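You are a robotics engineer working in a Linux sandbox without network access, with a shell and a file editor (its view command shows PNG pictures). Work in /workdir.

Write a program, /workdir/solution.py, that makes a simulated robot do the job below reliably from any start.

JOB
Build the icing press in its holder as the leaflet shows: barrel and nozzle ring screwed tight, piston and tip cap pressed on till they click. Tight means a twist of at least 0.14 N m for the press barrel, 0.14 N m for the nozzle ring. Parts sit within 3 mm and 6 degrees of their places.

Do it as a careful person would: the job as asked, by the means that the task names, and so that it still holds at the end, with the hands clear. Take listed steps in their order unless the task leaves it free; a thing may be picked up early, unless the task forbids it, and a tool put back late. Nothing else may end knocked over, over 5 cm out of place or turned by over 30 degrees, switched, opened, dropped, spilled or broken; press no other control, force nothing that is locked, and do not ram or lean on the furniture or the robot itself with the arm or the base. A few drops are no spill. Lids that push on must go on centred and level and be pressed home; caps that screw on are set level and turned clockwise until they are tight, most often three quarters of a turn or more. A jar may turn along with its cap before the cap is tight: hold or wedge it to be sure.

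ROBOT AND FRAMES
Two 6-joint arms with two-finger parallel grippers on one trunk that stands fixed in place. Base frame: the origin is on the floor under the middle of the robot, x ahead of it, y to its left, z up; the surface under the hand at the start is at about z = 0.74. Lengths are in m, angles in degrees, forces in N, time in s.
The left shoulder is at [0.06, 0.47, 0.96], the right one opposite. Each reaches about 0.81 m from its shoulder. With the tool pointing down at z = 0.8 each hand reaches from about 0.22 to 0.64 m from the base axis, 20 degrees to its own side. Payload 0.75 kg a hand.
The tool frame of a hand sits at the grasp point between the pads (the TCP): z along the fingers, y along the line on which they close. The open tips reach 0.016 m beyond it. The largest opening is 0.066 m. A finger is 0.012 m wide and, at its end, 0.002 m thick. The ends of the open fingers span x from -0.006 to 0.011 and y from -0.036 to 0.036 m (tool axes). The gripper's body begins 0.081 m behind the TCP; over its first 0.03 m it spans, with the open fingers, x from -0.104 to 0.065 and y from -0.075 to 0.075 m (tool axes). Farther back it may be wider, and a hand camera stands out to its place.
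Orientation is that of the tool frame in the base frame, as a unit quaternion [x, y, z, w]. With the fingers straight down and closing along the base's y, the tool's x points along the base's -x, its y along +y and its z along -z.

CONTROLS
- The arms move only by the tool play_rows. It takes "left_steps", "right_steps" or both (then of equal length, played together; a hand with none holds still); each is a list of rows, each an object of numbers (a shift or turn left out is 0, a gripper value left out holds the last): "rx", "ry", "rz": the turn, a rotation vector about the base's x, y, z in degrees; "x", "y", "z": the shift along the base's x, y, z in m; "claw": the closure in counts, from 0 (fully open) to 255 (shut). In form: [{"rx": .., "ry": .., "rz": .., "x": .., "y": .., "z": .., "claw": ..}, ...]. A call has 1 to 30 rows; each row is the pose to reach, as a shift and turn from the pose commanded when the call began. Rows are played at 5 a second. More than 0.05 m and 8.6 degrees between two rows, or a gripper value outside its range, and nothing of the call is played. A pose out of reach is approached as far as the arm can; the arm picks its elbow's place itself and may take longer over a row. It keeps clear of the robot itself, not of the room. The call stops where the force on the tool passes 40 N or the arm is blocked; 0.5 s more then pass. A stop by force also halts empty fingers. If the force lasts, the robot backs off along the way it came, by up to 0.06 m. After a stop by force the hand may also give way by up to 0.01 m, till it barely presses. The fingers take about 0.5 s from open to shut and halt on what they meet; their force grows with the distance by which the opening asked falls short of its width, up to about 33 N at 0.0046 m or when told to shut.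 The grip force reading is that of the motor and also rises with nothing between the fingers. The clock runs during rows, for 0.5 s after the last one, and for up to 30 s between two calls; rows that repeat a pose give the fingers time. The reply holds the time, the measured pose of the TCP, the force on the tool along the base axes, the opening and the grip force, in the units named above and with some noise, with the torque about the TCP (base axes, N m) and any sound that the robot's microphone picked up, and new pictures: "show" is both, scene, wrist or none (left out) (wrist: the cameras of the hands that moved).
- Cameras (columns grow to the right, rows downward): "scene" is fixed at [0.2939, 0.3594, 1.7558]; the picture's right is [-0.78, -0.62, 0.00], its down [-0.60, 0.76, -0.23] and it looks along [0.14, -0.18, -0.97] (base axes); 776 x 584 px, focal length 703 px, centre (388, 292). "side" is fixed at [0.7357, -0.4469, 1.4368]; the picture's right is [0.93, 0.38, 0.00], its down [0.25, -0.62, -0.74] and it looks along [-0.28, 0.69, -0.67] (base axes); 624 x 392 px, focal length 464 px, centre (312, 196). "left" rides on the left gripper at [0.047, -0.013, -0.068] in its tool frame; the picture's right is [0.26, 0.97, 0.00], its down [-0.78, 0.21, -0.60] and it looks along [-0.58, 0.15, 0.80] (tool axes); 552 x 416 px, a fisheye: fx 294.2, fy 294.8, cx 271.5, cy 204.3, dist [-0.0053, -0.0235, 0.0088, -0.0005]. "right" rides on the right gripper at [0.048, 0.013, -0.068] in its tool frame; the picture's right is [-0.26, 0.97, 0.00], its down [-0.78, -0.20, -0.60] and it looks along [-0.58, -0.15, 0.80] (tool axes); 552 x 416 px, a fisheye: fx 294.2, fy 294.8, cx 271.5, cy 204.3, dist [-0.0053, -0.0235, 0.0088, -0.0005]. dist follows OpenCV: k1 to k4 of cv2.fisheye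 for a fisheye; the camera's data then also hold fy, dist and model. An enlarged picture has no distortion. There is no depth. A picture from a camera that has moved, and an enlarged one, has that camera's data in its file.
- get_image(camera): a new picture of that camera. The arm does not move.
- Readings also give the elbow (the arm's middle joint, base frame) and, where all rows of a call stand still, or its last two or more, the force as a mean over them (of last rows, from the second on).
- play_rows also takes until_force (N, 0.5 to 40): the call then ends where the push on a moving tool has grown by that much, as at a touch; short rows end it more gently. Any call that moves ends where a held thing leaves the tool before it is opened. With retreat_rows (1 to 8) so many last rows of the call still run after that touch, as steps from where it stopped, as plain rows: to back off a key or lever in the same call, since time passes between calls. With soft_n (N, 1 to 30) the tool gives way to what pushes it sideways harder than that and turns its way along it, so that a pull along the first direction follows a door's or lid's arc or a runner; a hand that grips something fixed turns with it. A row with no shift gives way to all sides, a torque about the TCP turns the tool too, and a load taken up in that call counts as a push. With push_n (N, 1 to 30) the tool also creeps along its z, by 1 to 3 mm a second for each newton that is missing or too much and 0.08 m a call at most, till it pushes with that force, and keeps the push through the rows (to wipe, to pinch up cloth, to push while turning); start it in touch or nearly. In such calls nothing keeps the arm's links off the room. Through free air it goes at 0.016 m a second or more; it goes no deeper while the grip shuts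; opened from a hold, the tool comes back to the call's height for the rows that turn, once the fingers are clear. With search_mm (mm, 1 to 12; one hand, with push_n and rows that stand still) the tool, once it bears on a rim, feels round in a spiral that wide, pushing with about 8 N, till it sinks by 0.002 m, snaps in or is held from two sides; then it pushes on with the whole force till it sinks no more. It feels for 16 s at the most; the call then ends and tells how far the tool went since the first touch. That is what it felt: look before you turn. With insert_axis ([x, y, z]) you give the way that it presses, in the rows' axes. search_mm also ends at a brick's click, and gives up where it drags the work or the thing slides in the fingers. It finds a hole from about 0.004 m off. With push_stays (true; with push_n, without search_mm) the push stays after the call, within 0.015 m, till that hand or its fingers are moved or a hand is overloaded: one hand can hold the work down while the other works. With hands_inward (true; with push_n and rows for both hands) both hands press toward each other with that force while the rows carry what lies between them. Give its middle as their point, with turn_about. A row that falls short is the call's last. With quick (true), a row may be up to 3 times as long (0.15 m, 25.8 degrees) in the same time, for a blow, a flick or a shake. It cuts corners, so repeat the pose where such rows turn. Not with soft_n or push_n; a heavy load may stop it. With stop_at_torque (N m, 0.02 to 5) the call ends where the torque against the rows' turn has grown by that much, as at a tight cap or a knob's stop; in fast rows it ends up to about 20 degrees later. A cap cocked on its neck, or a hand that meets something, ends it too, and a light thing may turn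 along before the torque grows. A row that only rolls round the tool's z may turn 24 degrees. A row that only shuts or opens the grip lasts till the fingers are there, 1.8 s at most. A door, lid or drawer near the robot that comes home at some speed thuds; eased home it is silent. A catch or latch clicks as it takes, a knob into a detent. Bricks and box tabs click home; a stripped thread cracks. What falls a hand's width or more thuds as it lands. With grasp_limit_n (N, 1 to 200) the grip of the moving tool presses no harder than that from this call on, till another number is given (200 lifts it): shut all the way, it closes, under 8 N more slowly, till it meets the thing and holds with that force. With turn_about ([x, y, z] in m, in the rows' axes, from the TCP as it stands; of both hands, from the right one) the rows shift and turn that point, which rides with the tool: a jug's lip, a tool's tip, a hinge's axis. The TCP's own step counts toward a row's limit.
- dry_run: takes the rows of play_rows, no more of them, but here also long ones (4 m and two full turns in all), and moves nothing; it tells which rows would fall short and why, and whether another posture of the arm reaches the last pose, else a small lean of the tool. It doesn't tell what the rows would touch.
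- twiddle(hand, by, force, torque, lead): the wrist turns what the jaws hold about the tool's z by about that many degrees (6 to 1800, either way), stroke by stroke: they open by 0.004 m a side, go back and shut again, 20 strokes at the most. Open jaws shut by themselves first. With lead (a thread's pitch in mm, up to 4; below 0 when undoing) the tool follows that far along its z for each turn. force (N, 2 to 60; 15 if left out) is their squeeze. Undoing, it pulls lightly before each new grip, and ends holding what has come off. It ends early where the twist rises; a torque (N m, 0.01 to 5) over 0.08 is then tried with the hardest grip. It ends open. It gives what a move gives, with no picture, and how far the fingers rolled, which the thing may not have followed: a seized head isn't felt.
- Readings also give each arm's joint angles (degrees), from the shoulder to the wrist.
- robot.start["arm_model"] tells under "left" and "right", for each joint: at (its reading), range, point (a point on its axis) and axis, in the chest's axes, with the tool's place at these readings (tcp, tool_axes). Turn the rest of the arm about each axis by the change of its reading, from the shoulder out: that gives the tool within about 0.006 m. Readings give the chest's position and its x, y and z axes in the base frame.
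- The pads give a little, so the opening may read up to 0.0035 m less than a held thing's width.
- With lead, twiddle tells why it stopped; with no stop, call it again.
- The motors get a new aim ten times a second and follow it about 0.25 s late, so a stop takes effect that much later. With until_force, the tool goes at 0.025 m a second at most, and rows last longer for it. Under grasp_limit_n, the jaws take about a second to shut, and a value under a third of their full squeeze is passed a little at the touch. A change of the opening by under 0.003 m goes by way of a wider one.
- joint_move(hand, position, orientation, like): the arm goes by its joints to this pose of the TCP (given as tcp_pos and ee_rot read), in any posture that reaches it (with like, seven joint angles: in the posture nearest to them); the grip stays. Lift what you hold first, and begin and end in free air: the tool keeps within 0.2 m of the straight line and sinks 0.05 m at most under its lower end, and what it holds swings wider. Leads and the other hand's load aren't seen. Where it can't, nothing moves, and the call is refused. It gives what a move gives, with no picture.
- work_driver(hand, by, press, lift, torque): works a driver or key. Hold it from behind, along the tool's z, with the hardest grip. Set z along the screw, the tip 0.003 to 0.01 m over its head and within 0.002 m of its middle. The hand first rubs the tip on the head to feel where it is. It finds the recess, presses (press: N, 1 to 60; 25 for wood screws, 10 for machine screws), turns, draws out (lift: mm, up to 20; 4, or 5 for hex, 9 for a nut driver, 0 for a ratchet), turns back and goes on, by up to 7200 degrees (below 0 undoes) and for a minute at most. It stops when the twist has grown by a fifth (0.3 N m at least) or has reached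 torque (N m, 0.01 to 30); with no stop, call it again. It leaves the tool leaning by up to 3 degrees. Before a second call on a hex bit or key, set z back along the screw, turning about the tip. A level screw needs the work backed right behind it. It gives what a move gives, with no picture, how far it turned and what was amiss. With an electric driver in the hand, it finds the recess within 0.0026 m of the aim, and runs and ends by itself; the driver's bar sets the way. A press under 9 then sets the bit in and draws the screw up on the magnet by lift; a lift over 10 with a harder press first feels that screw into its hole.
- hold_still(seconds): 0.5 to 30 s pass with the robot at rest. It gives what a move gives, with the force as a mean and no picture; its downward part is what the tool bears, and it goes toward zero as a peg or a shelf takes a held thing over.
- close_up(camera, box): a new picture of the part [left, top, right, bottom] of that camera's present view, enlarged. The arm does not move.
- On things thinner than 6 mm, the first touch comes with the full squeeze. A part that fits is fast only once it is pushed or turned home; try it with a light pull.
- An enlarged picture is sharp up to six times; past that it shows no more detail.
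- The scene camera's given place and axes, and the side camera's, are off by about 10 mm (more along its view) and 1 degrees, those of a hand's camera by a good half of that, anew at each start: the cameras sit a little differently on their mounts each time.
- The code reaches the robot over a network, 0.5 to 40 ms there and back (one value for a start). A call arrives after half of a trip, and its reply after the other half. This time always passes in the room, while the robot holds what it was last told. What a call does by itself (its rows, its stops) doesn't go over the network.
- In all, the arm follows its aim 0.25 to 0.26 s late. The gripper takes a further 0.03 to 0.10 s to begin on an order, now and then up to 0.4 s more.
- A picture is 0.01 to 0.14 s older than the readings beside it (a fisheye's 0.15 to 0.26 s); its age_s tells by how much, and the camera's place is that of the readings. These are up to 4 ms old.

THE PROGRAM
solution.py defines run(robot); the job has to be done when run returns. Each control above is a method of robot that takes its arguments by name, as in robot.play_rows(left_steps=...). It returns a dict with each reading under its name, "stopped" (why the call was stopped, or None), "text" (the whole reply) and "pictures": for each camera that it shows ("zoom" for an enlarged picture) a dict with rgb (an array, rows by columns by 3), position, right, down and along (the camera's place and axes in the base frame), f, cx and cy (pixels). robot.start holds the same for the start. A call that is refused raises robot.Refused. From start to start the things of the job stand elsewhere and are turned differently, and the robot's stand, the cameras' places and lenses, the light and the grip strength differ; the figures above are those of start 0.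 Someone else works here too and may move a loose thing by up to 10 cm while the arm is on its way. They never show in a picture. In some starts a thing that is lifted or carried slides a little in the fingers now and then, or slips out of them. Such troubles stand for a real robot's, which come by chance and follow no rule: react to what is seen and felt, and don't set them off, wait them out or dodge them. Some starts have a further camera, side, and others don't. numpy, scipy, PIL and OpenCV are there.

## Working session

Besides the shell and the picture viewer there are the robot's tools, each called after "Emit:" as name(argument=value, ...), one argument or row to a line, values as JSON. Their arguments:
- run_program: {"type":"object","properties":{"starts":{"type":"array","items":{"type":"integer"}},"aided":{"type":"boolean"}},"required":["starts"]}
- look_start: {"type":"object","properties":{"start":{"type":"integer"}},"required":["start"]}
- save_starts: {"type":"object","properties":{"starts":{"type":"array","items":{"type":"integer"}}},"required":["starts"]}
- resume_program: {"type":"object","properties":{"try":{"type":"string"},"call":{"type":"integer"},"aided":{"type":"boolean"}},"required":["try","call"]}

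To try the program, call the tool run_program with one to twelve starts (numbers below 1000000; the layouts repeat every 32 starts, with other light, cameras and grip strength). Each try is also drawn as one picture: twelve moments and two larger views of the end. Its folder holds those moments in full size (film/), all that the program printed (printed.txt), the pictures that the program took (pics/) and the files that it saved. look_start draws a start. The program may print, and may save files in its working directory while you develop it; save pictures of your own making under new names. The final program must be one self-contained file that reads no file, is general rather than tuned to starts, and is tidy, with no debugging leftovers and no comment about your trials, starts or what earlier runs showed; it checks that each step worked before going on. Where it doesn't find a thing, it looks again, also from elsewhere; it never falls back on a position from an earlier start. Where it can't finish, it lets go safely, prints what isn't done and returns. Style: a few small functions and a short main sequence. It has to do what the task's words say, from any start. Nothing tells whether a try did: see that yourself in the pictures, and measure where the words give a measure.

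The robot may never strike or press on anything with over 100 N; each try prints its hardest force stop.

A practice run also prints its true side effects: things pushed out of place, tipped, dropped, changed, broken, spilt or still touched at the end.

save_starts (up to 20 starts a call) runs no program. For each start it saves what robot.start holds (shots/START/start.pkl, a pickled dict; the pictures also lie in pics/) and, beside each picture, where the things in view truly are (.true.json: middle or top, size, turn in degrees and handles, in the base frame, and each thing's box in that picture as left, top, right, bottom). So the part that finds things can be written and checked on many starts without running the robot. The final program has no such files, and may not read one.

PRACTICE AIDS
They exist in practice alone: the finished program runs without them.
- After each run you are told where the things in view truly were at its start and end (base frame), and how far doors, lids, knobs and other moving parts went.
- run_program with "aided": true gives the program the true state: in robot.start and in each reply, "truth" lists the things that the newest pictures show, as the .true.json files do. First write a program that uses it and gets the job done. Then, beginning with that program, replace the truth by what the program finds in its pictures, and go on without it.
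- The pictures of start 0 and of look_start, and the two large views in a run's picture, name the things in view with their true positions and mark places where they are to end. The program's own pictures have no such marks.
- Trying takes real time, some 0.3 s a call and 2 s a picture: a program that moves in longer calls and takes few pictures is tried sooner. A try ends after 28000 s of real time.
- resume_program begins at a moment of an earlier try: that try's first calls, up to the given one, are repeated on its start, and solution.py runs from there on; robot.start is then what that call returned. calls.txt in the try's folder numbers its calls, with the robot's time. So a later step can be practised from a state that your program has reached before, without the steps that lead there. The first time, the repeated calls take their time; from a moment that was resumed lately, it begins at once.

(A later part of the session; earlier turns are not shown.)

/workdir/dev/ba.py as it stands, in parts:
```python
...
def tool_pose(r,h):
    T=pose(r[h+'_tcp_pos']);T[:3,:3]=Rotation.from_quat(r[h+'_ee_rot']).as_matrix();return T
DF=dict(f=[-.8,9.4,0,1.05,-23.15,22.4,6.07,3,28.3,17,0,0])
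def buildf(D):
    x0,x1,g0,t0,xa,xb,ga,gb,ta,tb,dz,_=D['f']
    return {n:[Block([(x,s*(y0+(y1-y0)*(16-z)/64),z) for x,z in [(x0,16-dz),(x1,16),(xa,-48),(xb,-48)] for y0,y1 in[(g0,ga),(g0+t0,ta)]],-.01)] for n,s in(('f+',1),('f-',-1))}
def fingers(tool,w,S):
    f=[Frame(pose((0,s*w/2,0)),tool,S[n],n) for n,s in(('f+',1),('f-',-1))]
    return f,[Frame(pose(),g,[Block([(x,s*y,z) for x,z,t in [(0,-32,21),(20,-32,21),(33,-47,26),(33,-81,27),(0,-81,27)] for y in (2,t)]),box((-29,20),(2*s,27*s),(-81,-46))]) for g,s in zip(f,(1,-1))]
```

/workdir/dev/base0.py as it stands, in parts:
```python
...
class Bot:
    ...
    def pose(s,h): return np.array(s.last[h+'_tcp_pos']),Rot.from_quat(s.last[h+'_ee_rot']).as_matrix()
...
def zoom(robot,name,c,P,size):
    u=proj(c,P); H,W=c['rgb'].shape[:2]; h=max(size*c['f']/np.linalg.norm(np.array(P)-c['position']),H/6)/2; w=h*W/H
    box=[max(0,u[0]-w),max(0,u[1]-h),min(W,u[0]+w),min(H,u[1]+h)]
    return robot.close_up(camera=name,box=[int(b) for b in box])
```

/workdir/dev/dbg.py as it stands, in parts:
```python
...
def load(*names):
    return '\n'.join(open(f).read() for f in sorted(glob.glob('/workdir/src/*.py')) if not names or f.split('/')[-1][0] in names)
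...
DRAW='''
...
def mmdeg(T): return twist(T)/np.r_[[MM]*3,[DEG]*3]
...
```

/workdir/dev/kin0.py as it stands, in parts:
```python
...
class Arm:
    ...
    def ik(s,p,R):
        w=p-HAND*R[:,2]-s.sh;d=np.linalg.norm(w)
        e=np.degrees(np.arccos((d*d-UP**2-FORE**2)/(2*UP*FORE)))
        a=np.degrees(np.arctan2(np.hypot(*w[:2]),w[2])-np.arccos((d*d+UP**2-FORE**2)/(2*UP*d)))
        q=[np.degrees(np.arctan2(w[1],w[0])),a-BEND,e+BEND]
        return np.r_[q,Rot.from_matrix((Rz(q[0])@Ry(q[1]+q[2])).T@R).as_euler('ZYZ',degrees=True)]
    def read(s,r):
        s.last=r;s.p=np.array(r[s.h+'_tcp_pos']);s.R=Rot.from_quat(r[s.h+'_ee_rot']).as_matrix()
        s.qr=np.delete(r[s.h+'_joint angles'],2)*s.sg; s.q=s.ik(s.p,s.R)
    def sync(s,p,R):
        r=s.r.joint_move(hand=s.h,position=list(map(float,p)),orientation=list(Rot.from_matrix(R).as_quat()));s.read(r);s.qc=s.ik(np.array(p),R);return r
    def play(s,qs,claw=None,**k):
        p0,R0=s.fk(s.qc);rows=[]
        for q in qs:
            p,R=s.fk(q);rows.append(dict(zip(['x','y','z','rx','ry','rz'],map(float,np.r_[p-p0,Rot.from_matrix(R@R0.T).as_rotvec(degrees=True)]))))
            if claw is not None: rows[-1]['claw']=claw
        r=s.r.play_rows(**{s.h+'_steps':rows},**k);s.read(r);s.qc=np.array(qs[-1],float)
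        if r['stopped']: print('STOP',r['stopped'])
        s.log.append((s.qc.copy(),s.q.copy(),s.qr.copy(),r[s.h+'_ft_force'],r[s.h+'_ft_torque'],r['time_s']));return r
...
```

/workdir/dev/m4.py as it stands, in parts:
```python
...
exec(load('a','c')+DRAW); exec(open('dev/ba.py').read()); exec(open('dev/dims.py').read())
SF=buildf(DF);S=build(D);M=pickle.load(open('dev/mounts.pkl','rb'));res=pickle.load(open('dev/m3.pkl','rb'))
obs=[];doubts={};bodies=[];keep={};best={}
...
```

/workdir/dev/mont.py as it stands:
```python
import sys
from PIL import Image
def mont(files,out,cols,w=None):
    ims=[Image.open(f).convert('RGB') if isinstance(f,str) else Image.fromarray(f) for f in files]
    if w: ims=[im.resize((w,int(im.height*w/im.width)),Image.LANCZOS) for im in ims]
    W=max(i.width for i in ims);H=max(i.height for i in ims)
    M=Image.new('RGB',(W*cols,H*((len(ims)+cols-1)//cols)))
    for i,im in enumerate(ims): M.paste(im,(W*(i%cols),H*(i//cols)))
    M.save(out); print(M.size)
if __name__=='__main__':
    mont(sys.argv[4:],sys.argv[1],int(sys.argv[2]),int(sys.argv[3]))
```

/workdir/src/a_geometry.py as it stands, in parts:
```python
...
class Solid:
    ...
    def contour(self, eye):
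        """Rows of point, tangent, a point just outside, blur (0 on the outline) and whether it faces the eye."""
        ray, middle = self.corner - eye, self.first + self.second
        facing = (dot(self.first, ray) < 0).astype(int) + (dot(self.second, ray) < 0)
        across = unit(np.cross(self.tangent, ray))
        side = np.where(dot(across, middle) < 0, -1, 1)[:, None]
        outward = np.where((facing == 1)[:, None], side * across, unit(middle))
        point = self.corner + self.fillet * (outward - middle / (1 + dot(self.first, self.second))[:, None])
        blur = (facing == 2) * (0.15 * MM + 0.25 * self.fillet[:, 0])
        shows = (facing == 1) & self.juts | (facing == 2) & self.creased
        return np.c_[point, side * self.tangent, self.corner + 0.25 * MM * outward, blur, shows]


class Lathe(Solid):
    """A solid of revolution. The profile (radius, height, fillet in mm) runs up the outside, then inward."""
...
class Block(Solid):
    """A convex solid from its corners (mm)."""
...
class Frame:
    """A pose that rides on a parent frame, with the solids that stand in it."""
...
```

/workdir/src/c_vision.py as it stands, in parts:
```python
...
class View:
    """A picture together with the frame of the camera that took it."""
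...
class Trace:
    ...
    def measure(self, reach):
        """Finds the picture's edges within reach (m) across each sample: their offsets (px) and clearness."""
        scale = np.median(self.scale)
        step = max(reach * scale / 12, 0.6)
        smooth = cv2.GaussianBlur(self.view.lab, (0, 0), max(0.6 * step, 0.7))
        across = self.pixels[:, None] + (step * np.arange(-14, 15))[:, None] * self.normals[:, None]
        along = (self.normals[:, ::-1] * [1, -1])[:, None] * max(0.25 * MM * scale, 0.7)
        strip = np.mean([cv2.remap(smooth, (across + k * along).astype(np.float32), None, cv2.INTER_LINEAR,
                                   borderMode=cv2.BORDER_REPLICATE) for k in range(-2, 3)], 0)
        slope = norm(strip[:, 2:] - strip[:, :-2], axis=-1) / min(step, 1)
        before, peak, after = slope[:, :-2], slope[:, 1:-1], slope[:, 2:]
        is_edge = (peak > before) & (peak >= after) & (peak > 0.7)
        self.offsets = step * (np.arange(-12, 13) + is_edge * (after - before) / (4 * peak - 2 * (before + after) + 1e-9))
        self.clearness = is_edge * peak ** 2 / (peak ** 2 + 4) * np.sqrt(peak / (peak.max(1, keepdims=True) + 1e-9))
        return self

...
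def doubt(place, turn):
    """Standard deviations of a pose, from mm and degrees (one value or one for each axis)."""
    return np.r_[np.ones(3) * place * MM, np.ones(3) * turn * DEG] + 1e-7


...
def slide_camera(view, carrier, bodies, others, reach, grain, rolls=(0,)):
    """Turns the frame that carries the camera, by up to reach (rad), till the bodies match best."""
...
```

View /workdir/view/a.png

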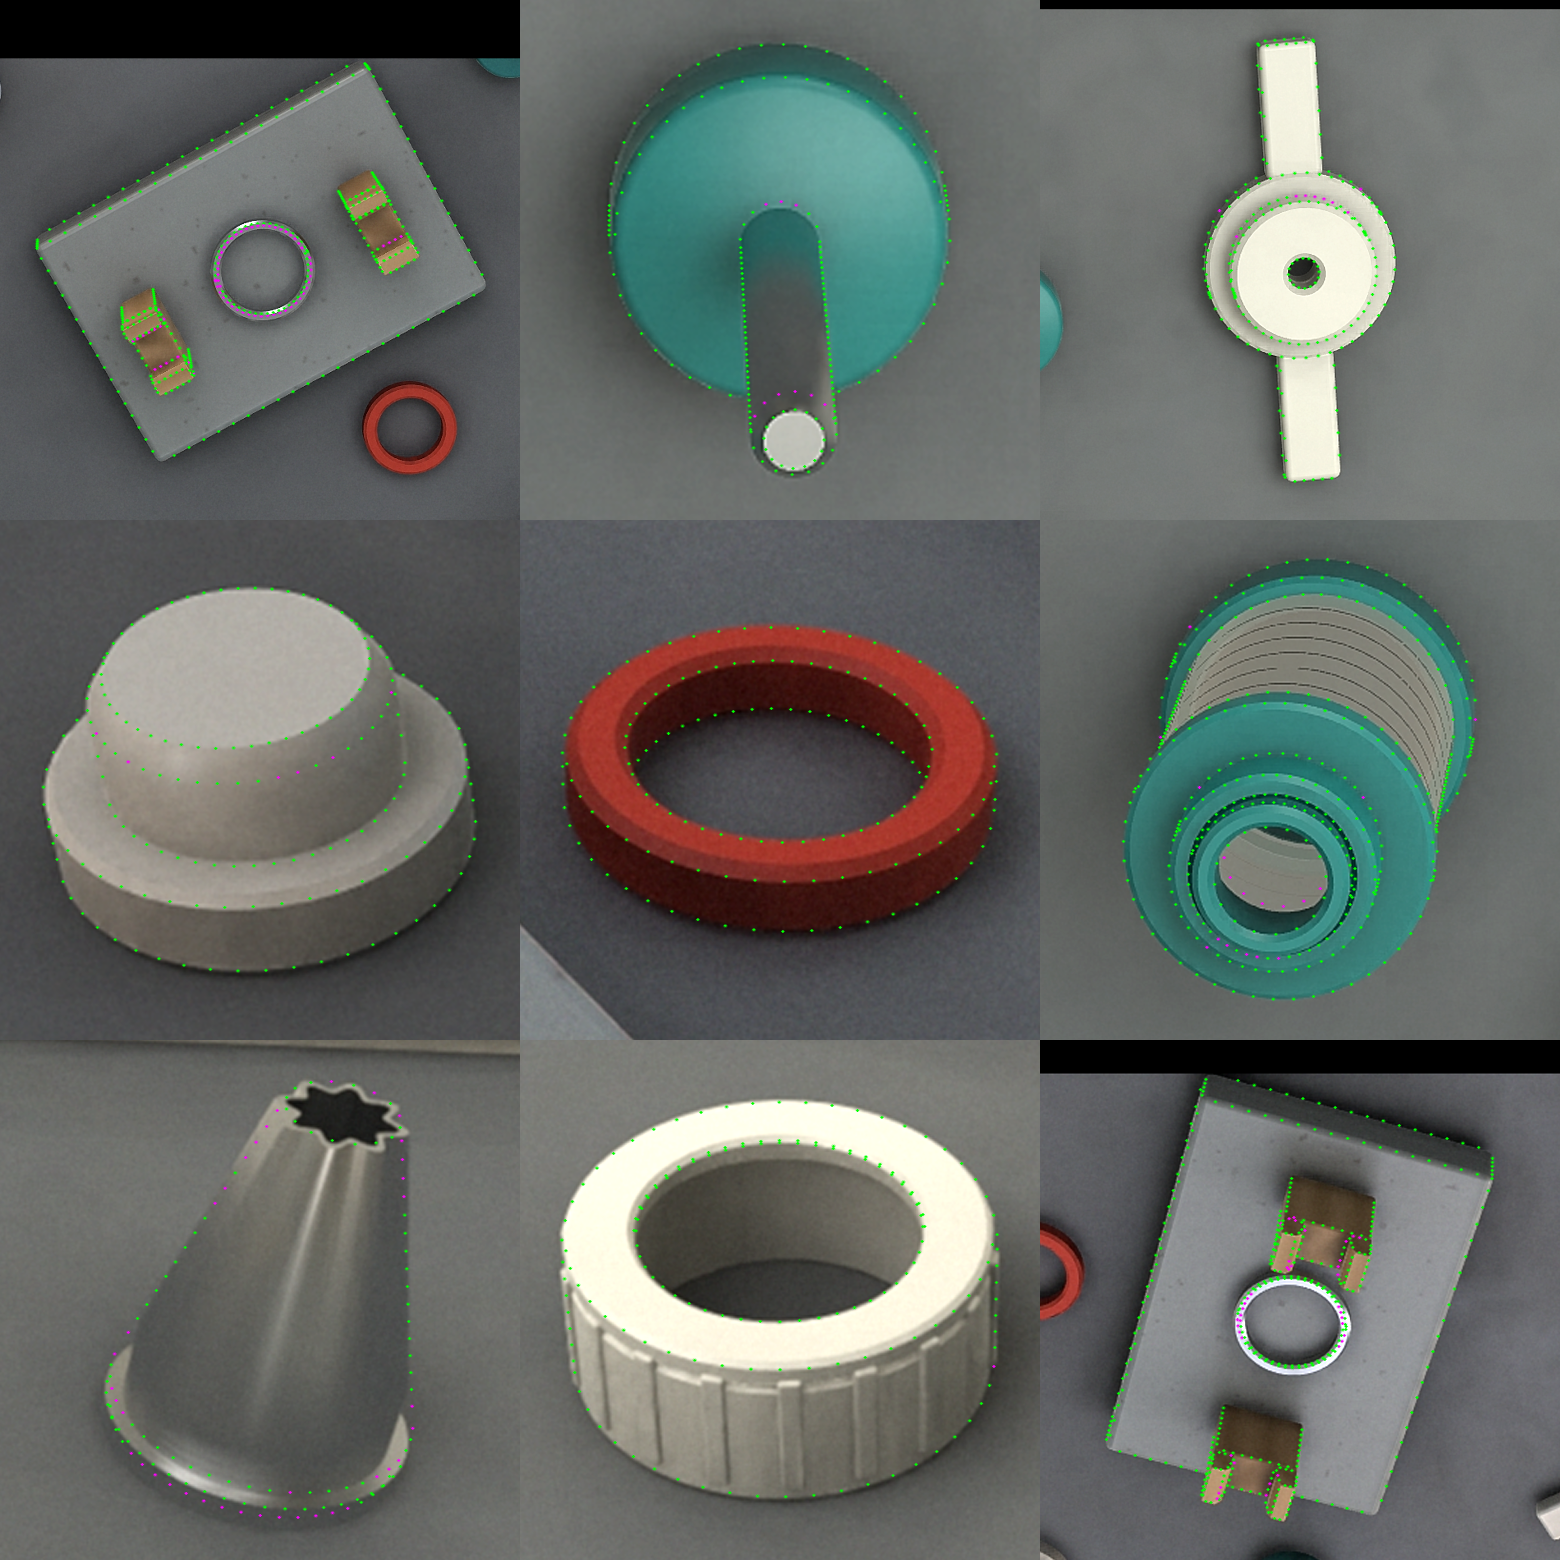

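```bash
cd /workdir; python3 - <<'E'
s=open('src/c_vision.py').read()
s=s.replace('''        is_edge = (peak > before) & (peak >= after) & (peak > 0.7)
''','''        grain = 0.3 + 3 * np.quantile(slope, 0.3)
        is_edge = (peak > before) & (peak >= after) & (peak > grain)
''').replace("(peak ** 2 + 4)","(peak ** 2 + 3 * grain ** 2)")
open('src/c_vision.py','w').write(s)
import pickle
r=pickle.load(open('dev/m3.pkl','rb'))
for s in r:
    for T in r[s][0]: T[2,3]+=.00075
pickle.dump(r,open('dev/m3.pkl','wb'))
E
cat > dev/dims.py <<'E'
o=-.01
D=dict(
 slab=[80,55,24,3,0], post=[44,60,16,55.5,1.5], prong=[44,60,8.3,16,56,68,10.2,1], seat=[[21,24,0],[21,27,0],[17.6,27,0],[17.6,24,0]],
 plunger=[[0,.75,0],[17,.75,.5],[17,16,1.5],[4,16,o],[4,95.5,o],[2.8,98,0],[0,98,0]],
 head=[[4.4,.75,0],[27,.75,0],[27,9,0],[26,10,0],[20.4,10,o],[20.4,18.6,0],[19,20,0],[5.8,20,0],[4.4,18.6,0],[4.4,.75,0]], wing=[64,8,0,8.7,1.5],
 piston=[[0,.75,0],[19.55,.75,0],[19.55,8,0],[13.8,8,0],[13.8,16,o],[12.05,20,0],[0,20,0]],
 seal=[[14.15,4,0],[14.15,.75,0],[20.4,.75,0],[20.4,7,0],[19.4,8,0],[15.15,8,0],[14.15,7,0],[14.15,4,0]],
 barrel=[[0,.75,0],[27,.75,0],[27,13.3,0],[26.2,14,0],[24,14,0],[24,84,o],[25,84,0],[25,89.2,0],[24.2,90,0],[16.5,90,0],[16.5,101.2,0],[15.7,102,0],[12.4,102,o],[12.2,105.2,0],[11.4,106,0],[9.6,106,0],[8.8,105.2,0],[8.8,90,o],[0,90,0]],
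 nozzle=[[0,.75,0],[16,.75,0],[16,2.5,.8],[14.2,2.5,o],[14.2,8,o],[6.3,40,0],[0,40,0]],
 ring=[[18,.75,0],[22.1,.75,.3],[22.1,18,1.2],[14.7,18,.7],[14.7,15,0],[18,15,o],[18,.75,0]],
 cap=[[0,.75,0],[13,.75,.2],[13,20,2],[0,20,0]])
def build(D):
    S={n:[Lathe(*D[n])] for n in 'plunger head piston seal barrel nozzle ring cap'.split()}
    x,y,z0,z1,f=D['wing']; S['head'].append(box((-x,x),(-y,y),(z0,z1),f))
    x,y,zs,f,z0=D['slab']; H=[box((-x,x),(-y,y),(z0,zs),f),Lathe(*[(r,zs if i in(0,3) else z,f) for i,(r,z,f) in enumerate(D['seat'])])]
    for s in (1,-1):
        a,b,y,z0,f=D['post']; H.append(box((s*a,s*b),(-y,y),(zs-2,z0),f))
        a,b,y0,y1,_,z1,y2,f=D['prong']
        for t in (1,-1): H.append(Block([(s*x,t*y,z) for x in (a,b) for y,z in[(y0,z0-2),(y1,z0-2),(y1,z1),(y2,z1)]],f))
    S['holder']=H
    return S
def knots(k,name=None,r=(),z=(),f=()):
    return [(k,(list(np.atleast_1d(i)),c),name or k) for c,L in enumerate((r,z,f)) for i in L]
FREE=[('slab',i,'holder') for i in (2,3,4)]+[('post',i,'holder') for i in range(5)]+[('prong',i,'holder') for i in (0,1,2,3,5,6)]+knots('seat','holder',[(0,1),(2,3)],[(1,2)])\
+knots('plunger',0,[(1,2),(3,4),5],[(0,1),(2,3)],[2])+knots('head',0,[(1,2),3,(4,5),6,7,(0,8,9)],[(0,1,9),2,(3,4),5,8])+[('wing',i,'head') for i in range(5)]\
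+knots('piston',0,[(1,2),(3,4),5],[(0,1),(2,3),4])+knots('seal',0,[(0,1,6,7),(2,3),4,5],[(1,2),(3,6)])+knots('barrel',0,[(1,2),3,(4,5),(6,7),8,(9,10),11,(12,13),14,15,(16,17)],[(0,1),2,(3,4),(5,6),7,(8,9),10,(11,12),(13,16)])\
+knots('nozzle',0,[(1,2),(3,4),5],[(2,3),4])+knots('ring',0,[(1,2),(3,4)],[(0,1,6),(4,5)],[2,3])+knots('cap',0,[(1,2)],[(0,1)],[2])
REACH=(1.5,1.2,1.,1.)
SHOW=[('holder',7),('holder',9),('head',3),('barrel',6),('nozzle',1),('plunger',4)]
E
python3 dev/m4.py | tail -16
```

```text
0.001 {'holder': 0.78, 'plunger': 0.9, 'head': 0.86, 'piston': 0.85, 'seal': 0.88, 'barrel': 0.8, 'nozzle': 0.7, 'ring': 0.96, 'cap': 0.9}
0.001 {'holder': 0.78, 'plunger': 0.9, 'head': 0.84, 'piston': 0.86, 'seal': 0.88, 'barrel': 0.8, 'nozzle': 0.72, 'ring': 0.95, 'cap': 0.88}
 slab=[80,55,22.43,0.61,3.27],
 post=[44.05,60.07,15.82,55.68,1.47],
 prong=[43.98,60.16,7.46,16.18,56,67.85,10.09,1],
 seat=[[21.47,24,0],[21.47,28.26,0],[17.86,28.26,0],[17.86,24,0]],
 plunger=[[0,0.47,0],[16.96,0.47,0.5],[16.96,15.87,0.79],[3.98,15.87,-0.01],[3.98,95.5,-0.01],[2.81,98,0],[0,98,0]],
 head=[[4.4,1.06,0],[26.91,1.06,0],[26.91,9,0],[26.13,10.31,0],[20.5,10.31,-0.01],[20.5,18.5,0],[19.11,20,0],[5.89,20,0],[4.4,18.61,0],[4.4,1.06,0]],
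 wing=[63.93,8.02,1.06,8.56,1.09],
 piston=[[0,1,0],[19.55,1,0],[19.55,8.1,0],[13.53,8.1,0],[13.53,12.98,-0.01],[12.05,20,0],[0,20,0]],
 seal=[[14.34,4,0],[14.34,1.19,0],[20.28,1.19,0],[20.28,6.75,0],[19.16,8,0],[15.45,8,0],[14.34,6.75,0],[14.34,4,0]],
 barrel=[[0,1.29,0],[26.93,1.29,0],[26.93,13.53,0],[27.13,14.04,0],[23.92,14.04,0],[23.92,83.7,-0.01],[24.95,83.7,0],[24.95,89.57,0],[25.04,89.72,0],[16.33,89.72,0],[16.33,101.49,0],[16.52,101.62,0],[12.64,101.62,-0.01],[12.44,105.48,0],[12.63,106,0],[8.85,106,0],[8.92,105.48,0],[8.92,90,-0.01],[0,90,0]],
 nozzle=[[0,0.75,0],[16.36,0.75,0],[16.36,3.68,0.8],[14.29,3.68,-0.01],[14.29,11.34,-0.01],[6.48,40,0],[0,40,0]],
 ring=[[18,0.71,0],[22.03,0.71,0.3],[22.03,18,-0.29],[14.98,18,-0.02],[14.98,15.7,0],[18,15.7,-0.01],[18,0.71,0]],
 cap=[[0,0.94,0],[13.01,0.94,0.2],[13.01,20,1.21],[0,20,0]],
(1560, 1040)
```

View /workdir/view/a.png

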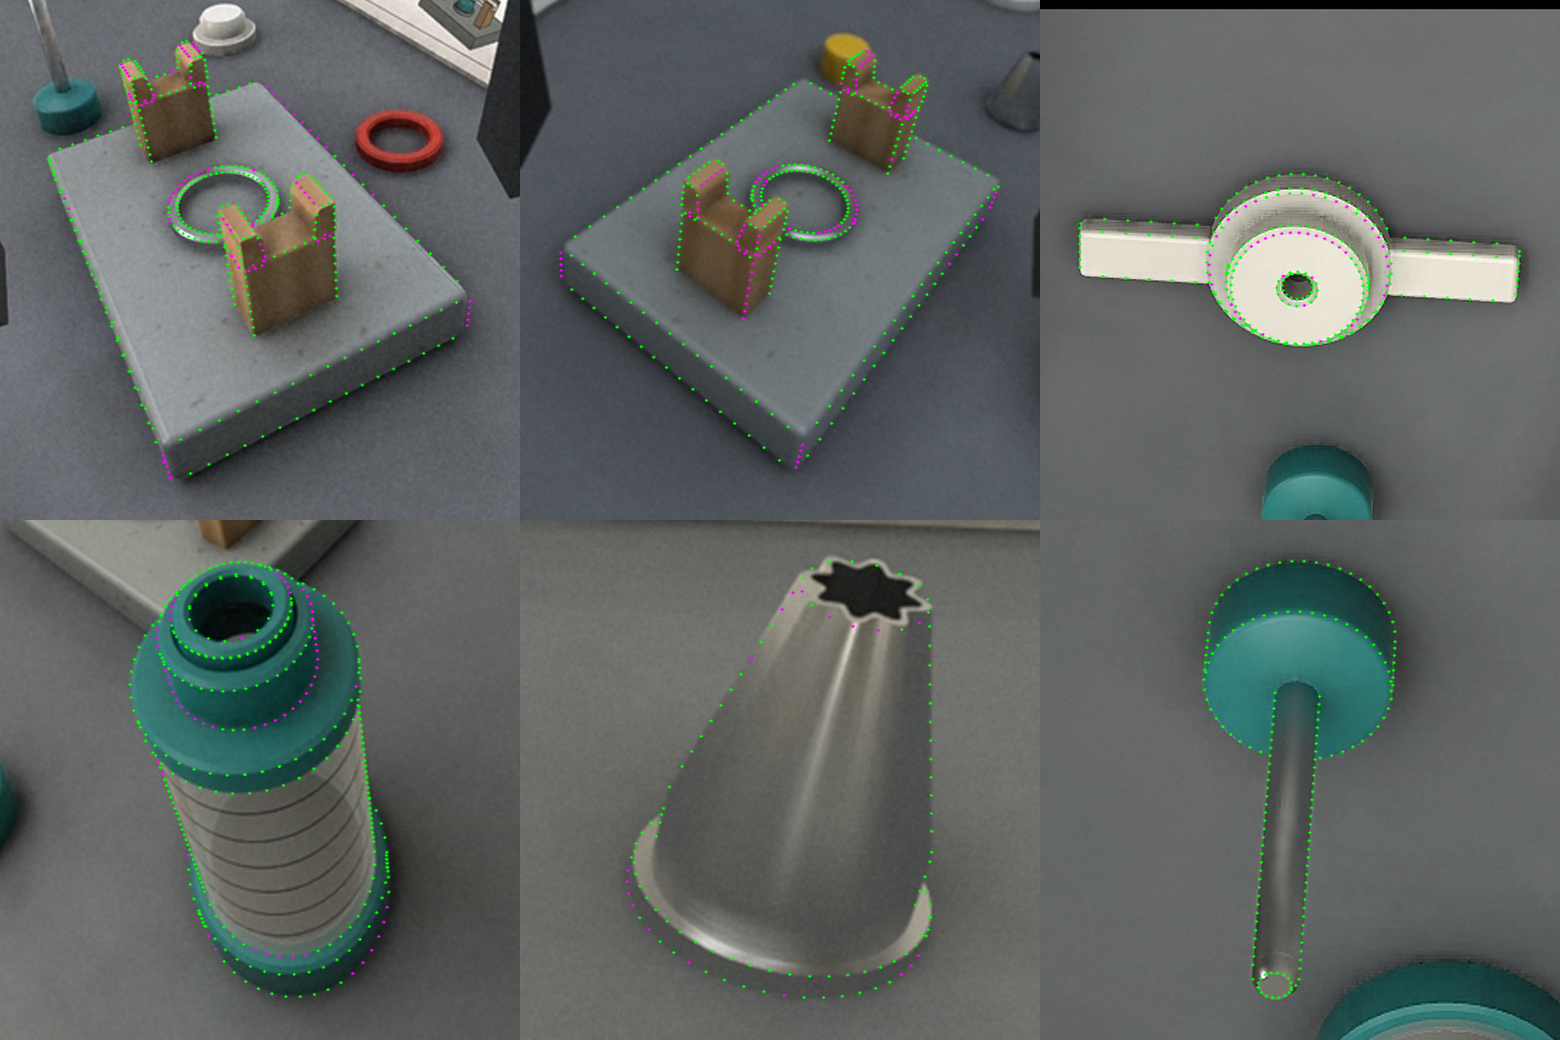

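```bash
cd /workdir; sed -i 's/side \* across, unit(middle))/side * across, unit(middle * [1, 1, 0.6]))/' src/a_geometry.py; python3 - <<'E'
s=open('dev/dims.py').read()
s='''o=-.01
D=dict(
 slab=[80,55,23.5,2.7,0], post=[44,60,15.9,55.8,1.5], prong=[44,60.1,8.3,16.2,56,68,10.2,-1], seat=[[21.4,24,0],[21.4,28.5,1],[17.8,28.5,1],[17.8,24,0]],
 plunger=[[0,.9,0],[17,.9,0],[17,16,1.3],[4,16,0],[4,95.5,o],[2.8,98,0],[0,98,0]],
 head=[[4.4,1,0],[27,1,0],[27,9,0],[26,10,o],[20.5,10,o],[20.5,18.5,0],[19.1,20,o],[5.9,20,o],[4.4,18.6,0],[4.4,1,0]], wing=[64,8,0.5,8.7,1.5],
 piston=[[0,1,0],[19.55,1,0],[19.55,8.1,0],[13.6,8.1,0],[13.6,16,o],[12.05,20,0],[0,20,0]],
 seal=[[14.25,4,0],[14.25,1.2,0],[20.3,1.2,0],[20.3,6.8,0],[19.1,8,o],[15.45,8,o],[14.25,6.8,0],[14.25,4,0]],
 barrel=[[0,1.2,0],[27,1.2,0],[27,13.5,0],[26,14.5,o],[23.9,14.5,0],[23.9,83.7,o],[25,83.7,0],[25,89.5,0],[24,90.5,o],[16.4,90.5,o],[16.4,101.3,0],[15.6,102,o],[12.5,102,o],[12.5,105.2,0],[11.7,106,o],[9.7,106,o],[8.9,105.2,0],[8.9,90,o],[0,90,0]],
 nozzle=[[0,.75,0],[16.2,.75,0],[16.2,3.5,.8],[14.3,3.5,o],[14.3,11.3,o],[6.5,40,o],[0,40,0]],
 ring=[[18,.9,0],[22.05,.9,0],[22.05,18,.6],[14.9,18,.5],[14.9,15.6,0],[18,15.6,o],[18,.9,0]],
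 cap=[[0,1,0],[13,1,0],[13,20,1.7],[0,20,0]])
'''+s[s.index('def build'):s.index('FREE=')]+'''
FREE=[('slab',i,'holder') for i in (0,1,2,3,4)]+[('post',i,'holder') for i in range(5)]+[('prong',i,'holder') for i in (0,1,2,3,5,6)]+knots('seat','holder',[(0,1),(2,3)],[(1,2)],[1,2])\\
+knots('plunger',0,[(1,2),(3,4),5],[(0,1),(2,3),(5,6)],[2])+knots('head',0,[(1,2),(4,5),(0,8,9)],[(0,1,9),2,5,8])+[('wing',i,'head') for i in range(5)]\\
+knots('piston',0,[(1,2),(3,4),5],[(0,1),(2,3),(5,6)])+knots('seal',0,[(0,1,6,7),(2,3)],[(1,2),(3,6)])+knots('barrel',0,[(1,2),(4,5),(6,7),(9,10),(12,13),(16,17)],[(0,1),2,(3,4),(5,6),7,10,(13,16)])\\
+knots('nozzle',0,[(1,2),(3,4),5],[(2,3),4])+knots('ring',0,[(1,2),(3,4)],[(0,1,6),(2,3),(4,5)])+knots('cap',0,[(1,2)],[(0,1),(2,3)],[2])
REACH=(1.5,1.2,1.,1.)
SHOW=[('holder',7)]
'''
open('dev/dims.py','w').write(s)
E
python3 dev/m4.py | tail -15
```

```text
0.001 {'holder': 0.8, 'plunger': 0.9, 'head': 0.88, 'piston': 0.84, 'seal': 0.99, 'barrel': 0.82, 'nozzle': 0.77, 'ring': 0.96, 'cap': 0.91}
 slab=[80.11,55.01,23.64,2.78,1.91],
 post=[44.06,60.07,15.89,55.83,1.64],
 prong=[44.07,60.09,7.38,16.12,56,68.01,10.17,-1],
 seat=[[20.91,24,0],[20.91,29.74,-8.06],[16.94,29.74,-10.16],[16.94,24,0]],
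 plunger=[[0,0.92,0],[17.02,0.92,0],[17.02,18.54,4.85],[3.97,18.54,0],[3.97,95.5,-0.01],[2.81,97.91,0],[0,97.91,0]],
 head=[[4.4,1.18,0],[27.03,1.18,0],[27.03,8.97,0],[26,10,-0.01],[20.51,10,-0.01],[20.51,18.48,0],[19.1,20,-0.01],[5.9,20,-0.01],[4.4,18.58,0],[4.4,1.18,0]],
 wing=[63.95,8.05,0.5,9.11,2.05],
 piston=[[0,1.06,0],[19.54,1.06,0],[19.54,8.16,0],[13.53,8.16,0],[13.53,16,-0.01],[12.05,20.05,0],[0,20.05,0]],
 seal=[[14.33,4,0],[14.33,1.25,0],[20.27,1.25,0],[20.27,6.81,0],[19.1,8,-0.01],[15.45,8,-0.01],[14.33,6.81,0],[14.33,4,0]],
 barrel=[[0,1.16,0],[26.98,1.16,0],[26.98,13.3,0],[26,14.49,-0.01],[23.96,14.49,0],[23.96,83.38,-0.01],[25.02,83.38,0],[25.02,89.21,0],[24,90.5,-0.01],[16.53,90.5,-0.01],[16.53,101.21,0],[15.6,102,-0.01],[12.56,102,-0.01],[12.56,105.18,0],[11.7,106,-0.01],[9.7,106,-0.01],[8.88,105.18,0],[8.88,90,-0.01],[0,90,0]],
 nozzle=[[0,0.75,0],[16.3,0.75,0],[16.3,3.91,0.8],[14.28,3.91,-0.01],[14.28,11.21,-0.01],[6.59,40,-0.01],[0,40,0]],
 ring=[[18,0.97,0],[22.09,0.97,0],[22.09,18.08,0.6],[14.81,18.08,0.5],[14.81,15.86,0],[18,15.86,-0.01],[18,0.97,0]],
 cap=[[0,0.87,0],[13,0.87,0],[13,19.69,1.07],[0,19.69,0]],
(1560, 520)
```

```bash
cd /workdir; cat > src/b_things.py <<'E'


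# ---------------------------------------------------------------- the things of the job

SOFT = -0.01
SOLIDS = {
    "holder": [box((-80, 80), (-55, 55), (1.9, 23.65), 2.8),
               Lathe((21.4, 23.7, 0), (21.4, 28.4, -0.5), (17.85, 28.4, -0.5), (17.85, 23.7, 0)),
               *(box((44.05 * s, 60.05 * s), (-15.9, 15.9), (21, 55.85), 1.6) for s in (1, -1)),
               *(Block([(s * x, t * y, z) for x in (44.05, 60.05) for y, z in ((7.8, 54), (16.1, 54), (16.1, 68), (10.2, 68))], -1)
                 for s in (1, -1) for t in (1, -1))],
    "plunger": [Lathe((0, 0.9, 0), (17, 0.9, 0), (17, 16.2, 1.3), (4, 16.2, SOFT), (4, 95.5, SOFT), (2.8, 98, 0), (0, 98, 0))],
    "head": [Lathe((4.4, 1.1, 0), (27, 1.1, 0), (27, 9, 0), (26, 10, SOFT), (20.5, 10, SOFT), (20.5, 18.5, 0),
                   (19.1, 20, SOFT), (5.9, 20, SOFT), (4.4, 18.6, 0), (4.4, 1.1, 0)),
             box((-64, 64), (-8, 8), (0.5, 9), 1.9)],
    "piston": [Lathe((0, 1, 0), (19.55, 1, 0), (19.55, 8.1, 0), (13.55, 8.1, 0), (13.55, 16, SOFT), (12.05, 20, 0), (0, 20, 0))],
    "seal": [Lathe((14.3, 4, 0), (14.3, 1.2, 0), (20.3, 1.2, 0), (20.3, 6.8, 0), (19.1, 8, SOFT), (15.5, 8, SOFT),
                   (14.3, 6.8, 0), (14.3, 4, 0))],
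    "barrel": [Lathe((0, 1.15, 0), (27, 1.15, 0), (27, 13.3, 0), (26, 14.4, SOFT), (23.95, 14.4, 0), (23.95, 83.4, SOFT),
                     (25, 83.4, 0), (25, 89.2, 0), (24.1, 90.1, SOFT), (16.5, 90.1, SOFT), (16.5, 101.2, 0),
                     (15.7, 102, SOFT), (12.55, 102, SOFT), (12.55, 105.2, 0), (11.7, 106, SOFT), (9.7, 106, SOFT),
                     (8.9, 105.2, 0), (8.9, 90, SOFT), (0, 90, 0))],
    "nozzle": [Lathe((0, 0.75, 0), (16.25, 0.75, 0), (16.25, 3.8, 0.8), (14.3, 3.8, SOFT), (14.3, 11.2, SOFT),
                     (6.55, 40, SOFT), (0, 40, 0))],
    "ring": [Lathe((18, 0.95, 0), (22.1, 0.95, 0), (22.1, 18.05, 0.6), (14.8, 18.05, 0.5), (14.8, 15.85, 0),
                   (18, 15.85, SOFT), (18, 0.95, 0))],
    "cap": [Lathe((0, 0.9, 0), (13, 0.9, 0), (13, 19.9, 1.4), (0, 19.9, 0))],
}
E
cat > dev/m5.py <<'E'
from dbg import *
exec(load('a','b','c')+DRAW); exec(open('dev/ba.py').read())
SF=buildf(DF);M=pickle.load(open('dev/mounts.pkl','rb'));res=pickle.load(open('dev/m3.pkl','rb'));data={}
for si,s in enumerate((10,19,31)):
    th,out=pickle.load(open(f'runs/008_start{s}/views.pkl','rb'));R,sc,P=res[s]
    B={n:Frame(T,None,SOLIDS[n],n) for n,T in P.items()};bs=list(B.values());E=[[],[]]
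    for o,T in zip(out,R):
        h=o['cam']
        if not o['read']: continue
        tool=Frame(T);cam=Frame(M[2*si+(h=='right')],tool);f,oc=fingers(tool,o['read'][h+'_gripper_width'],SF);others=f+oc
        v=View(o['wide'],cam)
        r=fit([v]+[View(z,cam) for z in o['zooms'].values()],bs,{tool:doubt(15,3)},others,reaches=(3,1.2));T=tool.T
        data.setdefault((s,h),[]).append((o['read'],o['qc'],T,r[B['holder']]))
        for k,use in enumerate((bs,[B['holder']])):
            tool.local=T@pose(np.random.randn(3)*MM,np.random.randn(3)*.3*DEG);fit([v],use,{tool:doubt(15,3)},others+bs,reaches=(6,3,1.5));E[k].append(mmdeg(inv(T)@tool.T))
    print(s,'wide all',np.sqrt(np.mean(np.square(E[0]),0)),'wide holder only',np.sqrt(np.mean(np.square(E[1]),0)))
pickle.dump(data,open('dev/m5.pkl','wb'))
E
cat > dev/m6.py <<'E'
from dbg import *
exec(load('a')+DRAW); exec(open('dev/ba.py').read());exec(open('dev/base0.py').read());exec(open('dev/kin0.py').read())
np.set_printoptions(formatter={'float':lambda x:f'{x:5.2f}'},linewidth=200)
data=pickle.load(open('dev/m5.pkl','rb'))
class R_: pass
for (s,h),L in list(data.items())[:1]:
    r=R_();r.start=L[0][0];a=Arm(r,h)
    for i,(rd,qc,T,sc) in enumerate(L):
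        if 0<i<6: continue
        a.read(rd);print(i,np.round(a.q).astype(int),'dq',a.ik(T[:3,3],T[:3,:3])-a.q,'dp',(T[:3,3]-a.p)*1e3,'dR',Rot.from_matrix(a.R.T@T[:3,:3]).as_rotvec(degrees=True))
E
python3 dev/m5.py; python3 dev/m6.py
```

```text
10 wide all [0.37 0.4  0.36 0.06 0.09 0.08] wide holder only [0.89 0.54 1.32 0.16 0.4  0.15]
19 wide all [0.47 0.82 0.29 0.21 0.19 0.07] wide holder only [1.18 0.9  0.8  0.24 0.44 0.15]
31 wide all [0.67 0.55 0.52 0.11 0.26 0.12] wide holder only [0.95 0.95 0.88 0.31 0.35 0.22]
0 [-58  37  70  12  63 -50] dq [ 1.36 -0.67  0.37 -3.65  0.05  1.86] dp [ 0.31  3.06  2.43] dR [ 1.99  2.25 -1.17]
6 [-38  17 115 -45  22  64] dq [ 1.27 -0.22 -0.08 -3.35  0.64  1.73] dp [ 5.69  3.08  4.24] dR [ 0.26 -1.20 -2.30]
7 [-37  17 115 -45  22  64] dq [ 2.11 -0.33  0.22 -3.77  0.36  2.20] dp [ 9.94  8.92  3.94] dR [-0.36 -1.33 -2.94]
8 [-38  17 115 -45  22  64] dq [ 0.67 -0.30  0.16 -3.95  0.41  2.38] dp [ 1.90 -0.27  4.14] dR [ 0.56 -1.36 -1.77]
9 [-38  16 115 -45  22  64] dq [ 1.28  0.15  0.15 -3.55  0.40  1.83] dp [ 4.92  4.25  0.18] dR [ 0.28 -0.82 -2.57]
10 [-38  15 115 -46  22  65] dq [ 1.41 -0.66  0.08 -3.58  0.54  1.94] dp [ 6.49  4.10  7.23] dR [-0.02 -1.57 -2.32]
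11 [-38  15 115 -45  22  64] dq [ 1.28 -0.30  0.19 -3.42  0.42  1.55] dp [ 5.16  4.15  3.53] dR [ 0.12 -1.13 -2.61]
12 [-38  15 115 -45  22  64] dq [ 1.41 -0.24 -0.35 -4.04  0.65  2.41] dp [ 7.72  2.39  6.55] dR [ 0.17 -1.67 -2.28]
13 [-38  15 115 -45  22  64] dq [ 1.28 -0.33  0.11 -3.40  0.38  2.19] dp [ 5.67  3.91  4.24] dR [ 0.05 -1.23 -1.91]
14 [-38  15 115 -45  23  64] dq [ 1.30 -0.29  0.22 -4.04  0.23  1.93] dp [ 5.80  3.77  3.99] dR [ 0.05 -1.42 -2.81]
15 [-38  15 115 -45  23  64] dq [ 1.31 -0.30  0.12 -3.70  0.74  1.97] dp [ 4.57  3.60  3.95] dR [ 0.43 -1.19 -2.44]
16 [-38  16 115 -45  22  64] dq [ 1.31 -0.35  0.20 -3.64 -0.02  1.96] dp [ 6.77  4.33  4.40] dR [-0.27 -1.42 -2.41]
17 [-38  16 115 -45  23  64] dq [ 1.27 -0.30  0.18 -3.85  0.29  2.53] dp [ 5.55  3.62  4.07] dR [ 0.07 -1.36 -1.99]
18 [-38  16 115 -45  22  65] dq [ 1.31 -0.27  0.11 -3.34  0.53  1.22] dp [ 5.38  4.14  3.63] dR [ 0.17 -1.12 -2.87]
19 [-43  14 114 -17  23  26] dq [ 1.44 -0.50  0.23 -4.53  0.22  2.94] dp [ 4.13  3.73  3.96] dR [ 0.90 -0.93 -2.43]
20 [-57  53  36   6  89 -66] dq [ 1.31 -1.64  2.73 -3.37 -1.64  1.60] dp [ 0.02  2.75  1.29] dR [ 1.81  2.84  0.29]
21 [-41  35  72  -8  65  40] dq [ 1.12 -0.23 -0.02 -3.38  0.31  1.21] dp [ 0.22 -0.44  3.87] dR [ 2.17 -2.01 -1.25]
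22 [-48  29  66   0  83   4] dq [ 1.43 -0.40  0.35 -3.57 -0.19  1.84] dp [-0.22  0.57  2.07] dR [ 3.43 -0.59 -0.04]
23 [-63  16 116  51  25 -75] dq [ 1.34 -0.65  0.39 -3.64 -0.30  2.00] dp [ 3.43  7.46  0.08] dR [ 0.04  1.20 -2.46]
24 [-38  27  81 -12  62  47] dq [ 1.05 -0.41  0.42 -3.00 -0.09  1.21] dp [ 0.27  0.41  3.41] dR [ 1.44 -2.02 -1.23]
25 [-56   9 116  16  30 -28] dq [ 1.48 -0.41  0.18 -4.11 -0.13  2.41] dp [ 2.37  3.94  0.82] dR [ 1.30  0.59 -2.49]
26 [-39  17  96 -12  51  35] dq [ 1.24 -0.37  0.33 -3.49 -0.07  1.62] dp [ 0.90  0.60  3.21] dR [ 1.75 -1.71 -1.73]
27 [-49  18  92   0  55  -1] dq [ 1.44 -0.50  0.23 -3.54  0.05  1.89] dp [ 0.91  1.99  3.12] dR [ 2.54 -0.27 -1.54]
28 [-32  16 107 -30  39  62] dq [ 1.32 -0.42  0.17 -3.54  0.32  1.53] dp [ 3.80  1.92  5.74] dR [ 0.51 -2.07 -2.27]
29 [-66  23 101  38  40 -74] dq [ 1.44 -0.74  0.67 -3.57 -0.48  2.33] dp [ 2.04  7.49 -1.10] dR [ 0.44  2.02 -1.65]
30 [-61  26  93  23  44 -54] dq [ 1.24 -0.88  0.65 -3.36 -0.46  1.73] dp [ 0.93  4.58  1.94] dR [ 1.38  1.38 -1.89]
31 [-54  41  47   1  93 -33] dq [ 1.23 -1.09  1.53 -3.29 -1.08  1.32] dp [-0.64  1.02  2.44] dR [ 3.14  1.20  0.22]
32 [-30  21 107 -50  37  84] dq [ 1.11 -0.35  0.09 -3.00  0.30  1.17] dp [ 5.81  2.14  6.27] dR [-0.36 -1.98 -1.98]
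33 [-43  12 118 -23  17  31] dq [ 1.51 -0.35  0.07 -4.42  0.43  2.74] dp [ 5.54  4.84  3.21] dR [ 0.45 -0.67 -2.69]
34 [-68  22 102  36  42 -74] dq [ 1.40 -0.72  0.81 -3.25 -0.74  1.50] dp [ 1.73  6.91 -1.59] dR [ 0.58  1.92 -2.11]
35 [-26  21 101 -37  47  80] dq [ 1.17 -0.18  0.38 -3.51  0.17  1.68] dp [ 3.09  1.10  4.09] dR [ 0.08 -2.44 -1.79]
36 [-46  53  34   1  96  28] dq [ 1.37 -0.93  1.41 -3.66 -0.71  1.54] dp [-0.30  1.37  2.14] dR [ 3.15 -1.99  0.52]
37 [-37  26  93 -21  44  50] dq [ 1.16 -0.23 -0.10 -3.45  0.38  1.63] dp [ 3.15  0.27  5.10] dR [ 1.17 -1.95 -1.79]
38 [-55  20 103  15  34 -30] dq [ 1.32 -0.55  0.38 -3.81 -0.24  2.28] dp [ 1.92  4.10  1.43] dR [ 1.47  0.62 -2.10]
```

```bash
cd /workdir
cat dev/base0.py dev/kin0.py - > solution.py <<'E'
def run(robot):
    a=Arm(robot,'left');b=Arm(robot,'right')
    b.sync([.28,-.42,1.0],tool(10,0))
    th={t['name']:t for t in robot.get_image(camera='scene')['truth']}
    H=np.array(th['press holder']['centre']);out=[]
    a.sync([.36,.11,.9],tool(-45,10))
    def shot(tag,z=True):
        r=robot.get_image(camera='left');c=r['pictures']['left']
        out.append(dict(tag=tag,cam='left',wide=c,zooms={'press holder':zoom(robot,'left',c,H,.2)['pictures']['zoom']} if z else {},read={k:v for k,v in a.last.items() if k!='pictures'},qc=a.qc.copy()))
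    q=a.qc.copy()
    for j in (0,1,3,4,5):
        e=np.eye(6)[j]
        for sg in (1,-1):
            a.play([q+sg*2.5*e]*2+[q]);shot(f'{j} {sg} fast')
            a.read(robot.hold_still(seconds=.5));shot(f'{j} {sg} later')
            a.play([q+sg*2.5*e*f for f in (1,1,.8,.6,.4,.3,.2,.1,0,0,0)]);shot(f'{j} {sg} slow')
    pickle.dump((th,out),open('views.pkl','wb'))
E
cat > dev/m7.py <<'E'
from dbg import *
exec(load('a','b','c')+DRAW); exec(open('dev/ba.py').read());exec(open('dev/base0.py').read());exec(open('dev/kin0.py').read())
np.set_printoptions(formatter={'float':lambda x:f'{x:5.2f}'},linewidth=200)
SF=buildf(DF);M=pickle.load(open('dev/mounts.pkl','rb'));P=pickle.load(open('dev/m3.pkl','rb'))[10][2]
th,out=pickle.load(open('runs/009_start10/views.pkl','rb'));bs=[Frame(T,None,SOLIDS[n],n) for n,T in P.items()]
class R_: pass
r=R_();r.start=out[0]['read'];a=Arm(r,'left');C=None
for o in out:
    T0=tool_pose(o['read'],'left');tl=Frame(T0 if C is None else T0@C);cam=Frame(M[0],tl);f,oc=fingers(tl,.066,SF);others=f+oc;v=View(o['wide'],cam)
    if C is None: slide_camera(v,tl,bs,others,9*DEG,3*MM,np.arange(-6,7,2)*DEG)
    fit([v],bs,{tl:doubt(15,3)},others,reaches=(12,6,3,1.5));Tw=tl.T;C=inv(T0)@Tw
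    fit([View(z,cam) for z in o['zooms'].values()],bs,{tl:doubt(15,3)},others,reaches=(6,3,1.2));T=tl.T
    a.read(o['read']);print(f"{o['tag']:12s}",'dq',a.ik(T[:3,3],T[:3,:3])-a.q,'wide-zoom',mmdeg(inv(T)@Tw))
E
```

```text
(no output)
```

Emit:
run_program(
  starts=[10],
  aided=true,
)

```text
start 10: the program ran to its end; ended at 54 s after 93 calls; force stops 0; side effects: none; picture: runs/009_start10/film.png
truly, at the start (base frame, m): press holder middle [0.472, 0.002, 0.774], turned -92.0 degrees; plunger middle [0.329, -0.047, 0.789], turned 118.0 degrees; winged press head middle [0.303, 0.035, 0.75], turned 12.0 degrees; piston seal middle [0.515, -0.299, 0.744], turned 78.0 degrees; star nozzle middle [0.599, -0.039, 0.76], turned 162.0 degrees; piston middle [0.363, 0.194, 0.75], turned 96.0 degrees; press barrel middle [0.383, -0.14, 0.793], turned 101.0 degrees; nozzle ring middle [0.583, 0.108, 0.749], turned -11.0 degrees; tip cap middle [0.498, 0.135, 0.75], turned -9.0 degrees
truly, at the end (base frame, m): press holder middle [0.472, 0.002, 0.774], turned -92.0 degrees; plunger middle [0.329, -0.047, 0.789], turned 118.0 degrees; winged press head middle [0.303, 0.035, 0.75], turned 12.0 degrees; piston seal middle [0.515, -0.299, 0.744], turned 78.0 degrees; star nozzle middle [0.599, -0.039, 0.76], turned 162.0 degrees; piston middle [0.363, 0.194, 0.75], turned 96.0 degrees; press barrel middle [0.383, -0.14, 0.793], turned 101.0 degrees; nozzle ring middle [0.583, 0.108, 0.749], turned -11.0 degrees; tip cap middle [0.498, 0.135, 0.75], turned -9.0 degrees; cake tin middle [0.57, -0.51, 0.777], turned -90.0 degrees; press leaflet middle [0.759, 0.092, 0.873], turned -82.0 degrees
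```

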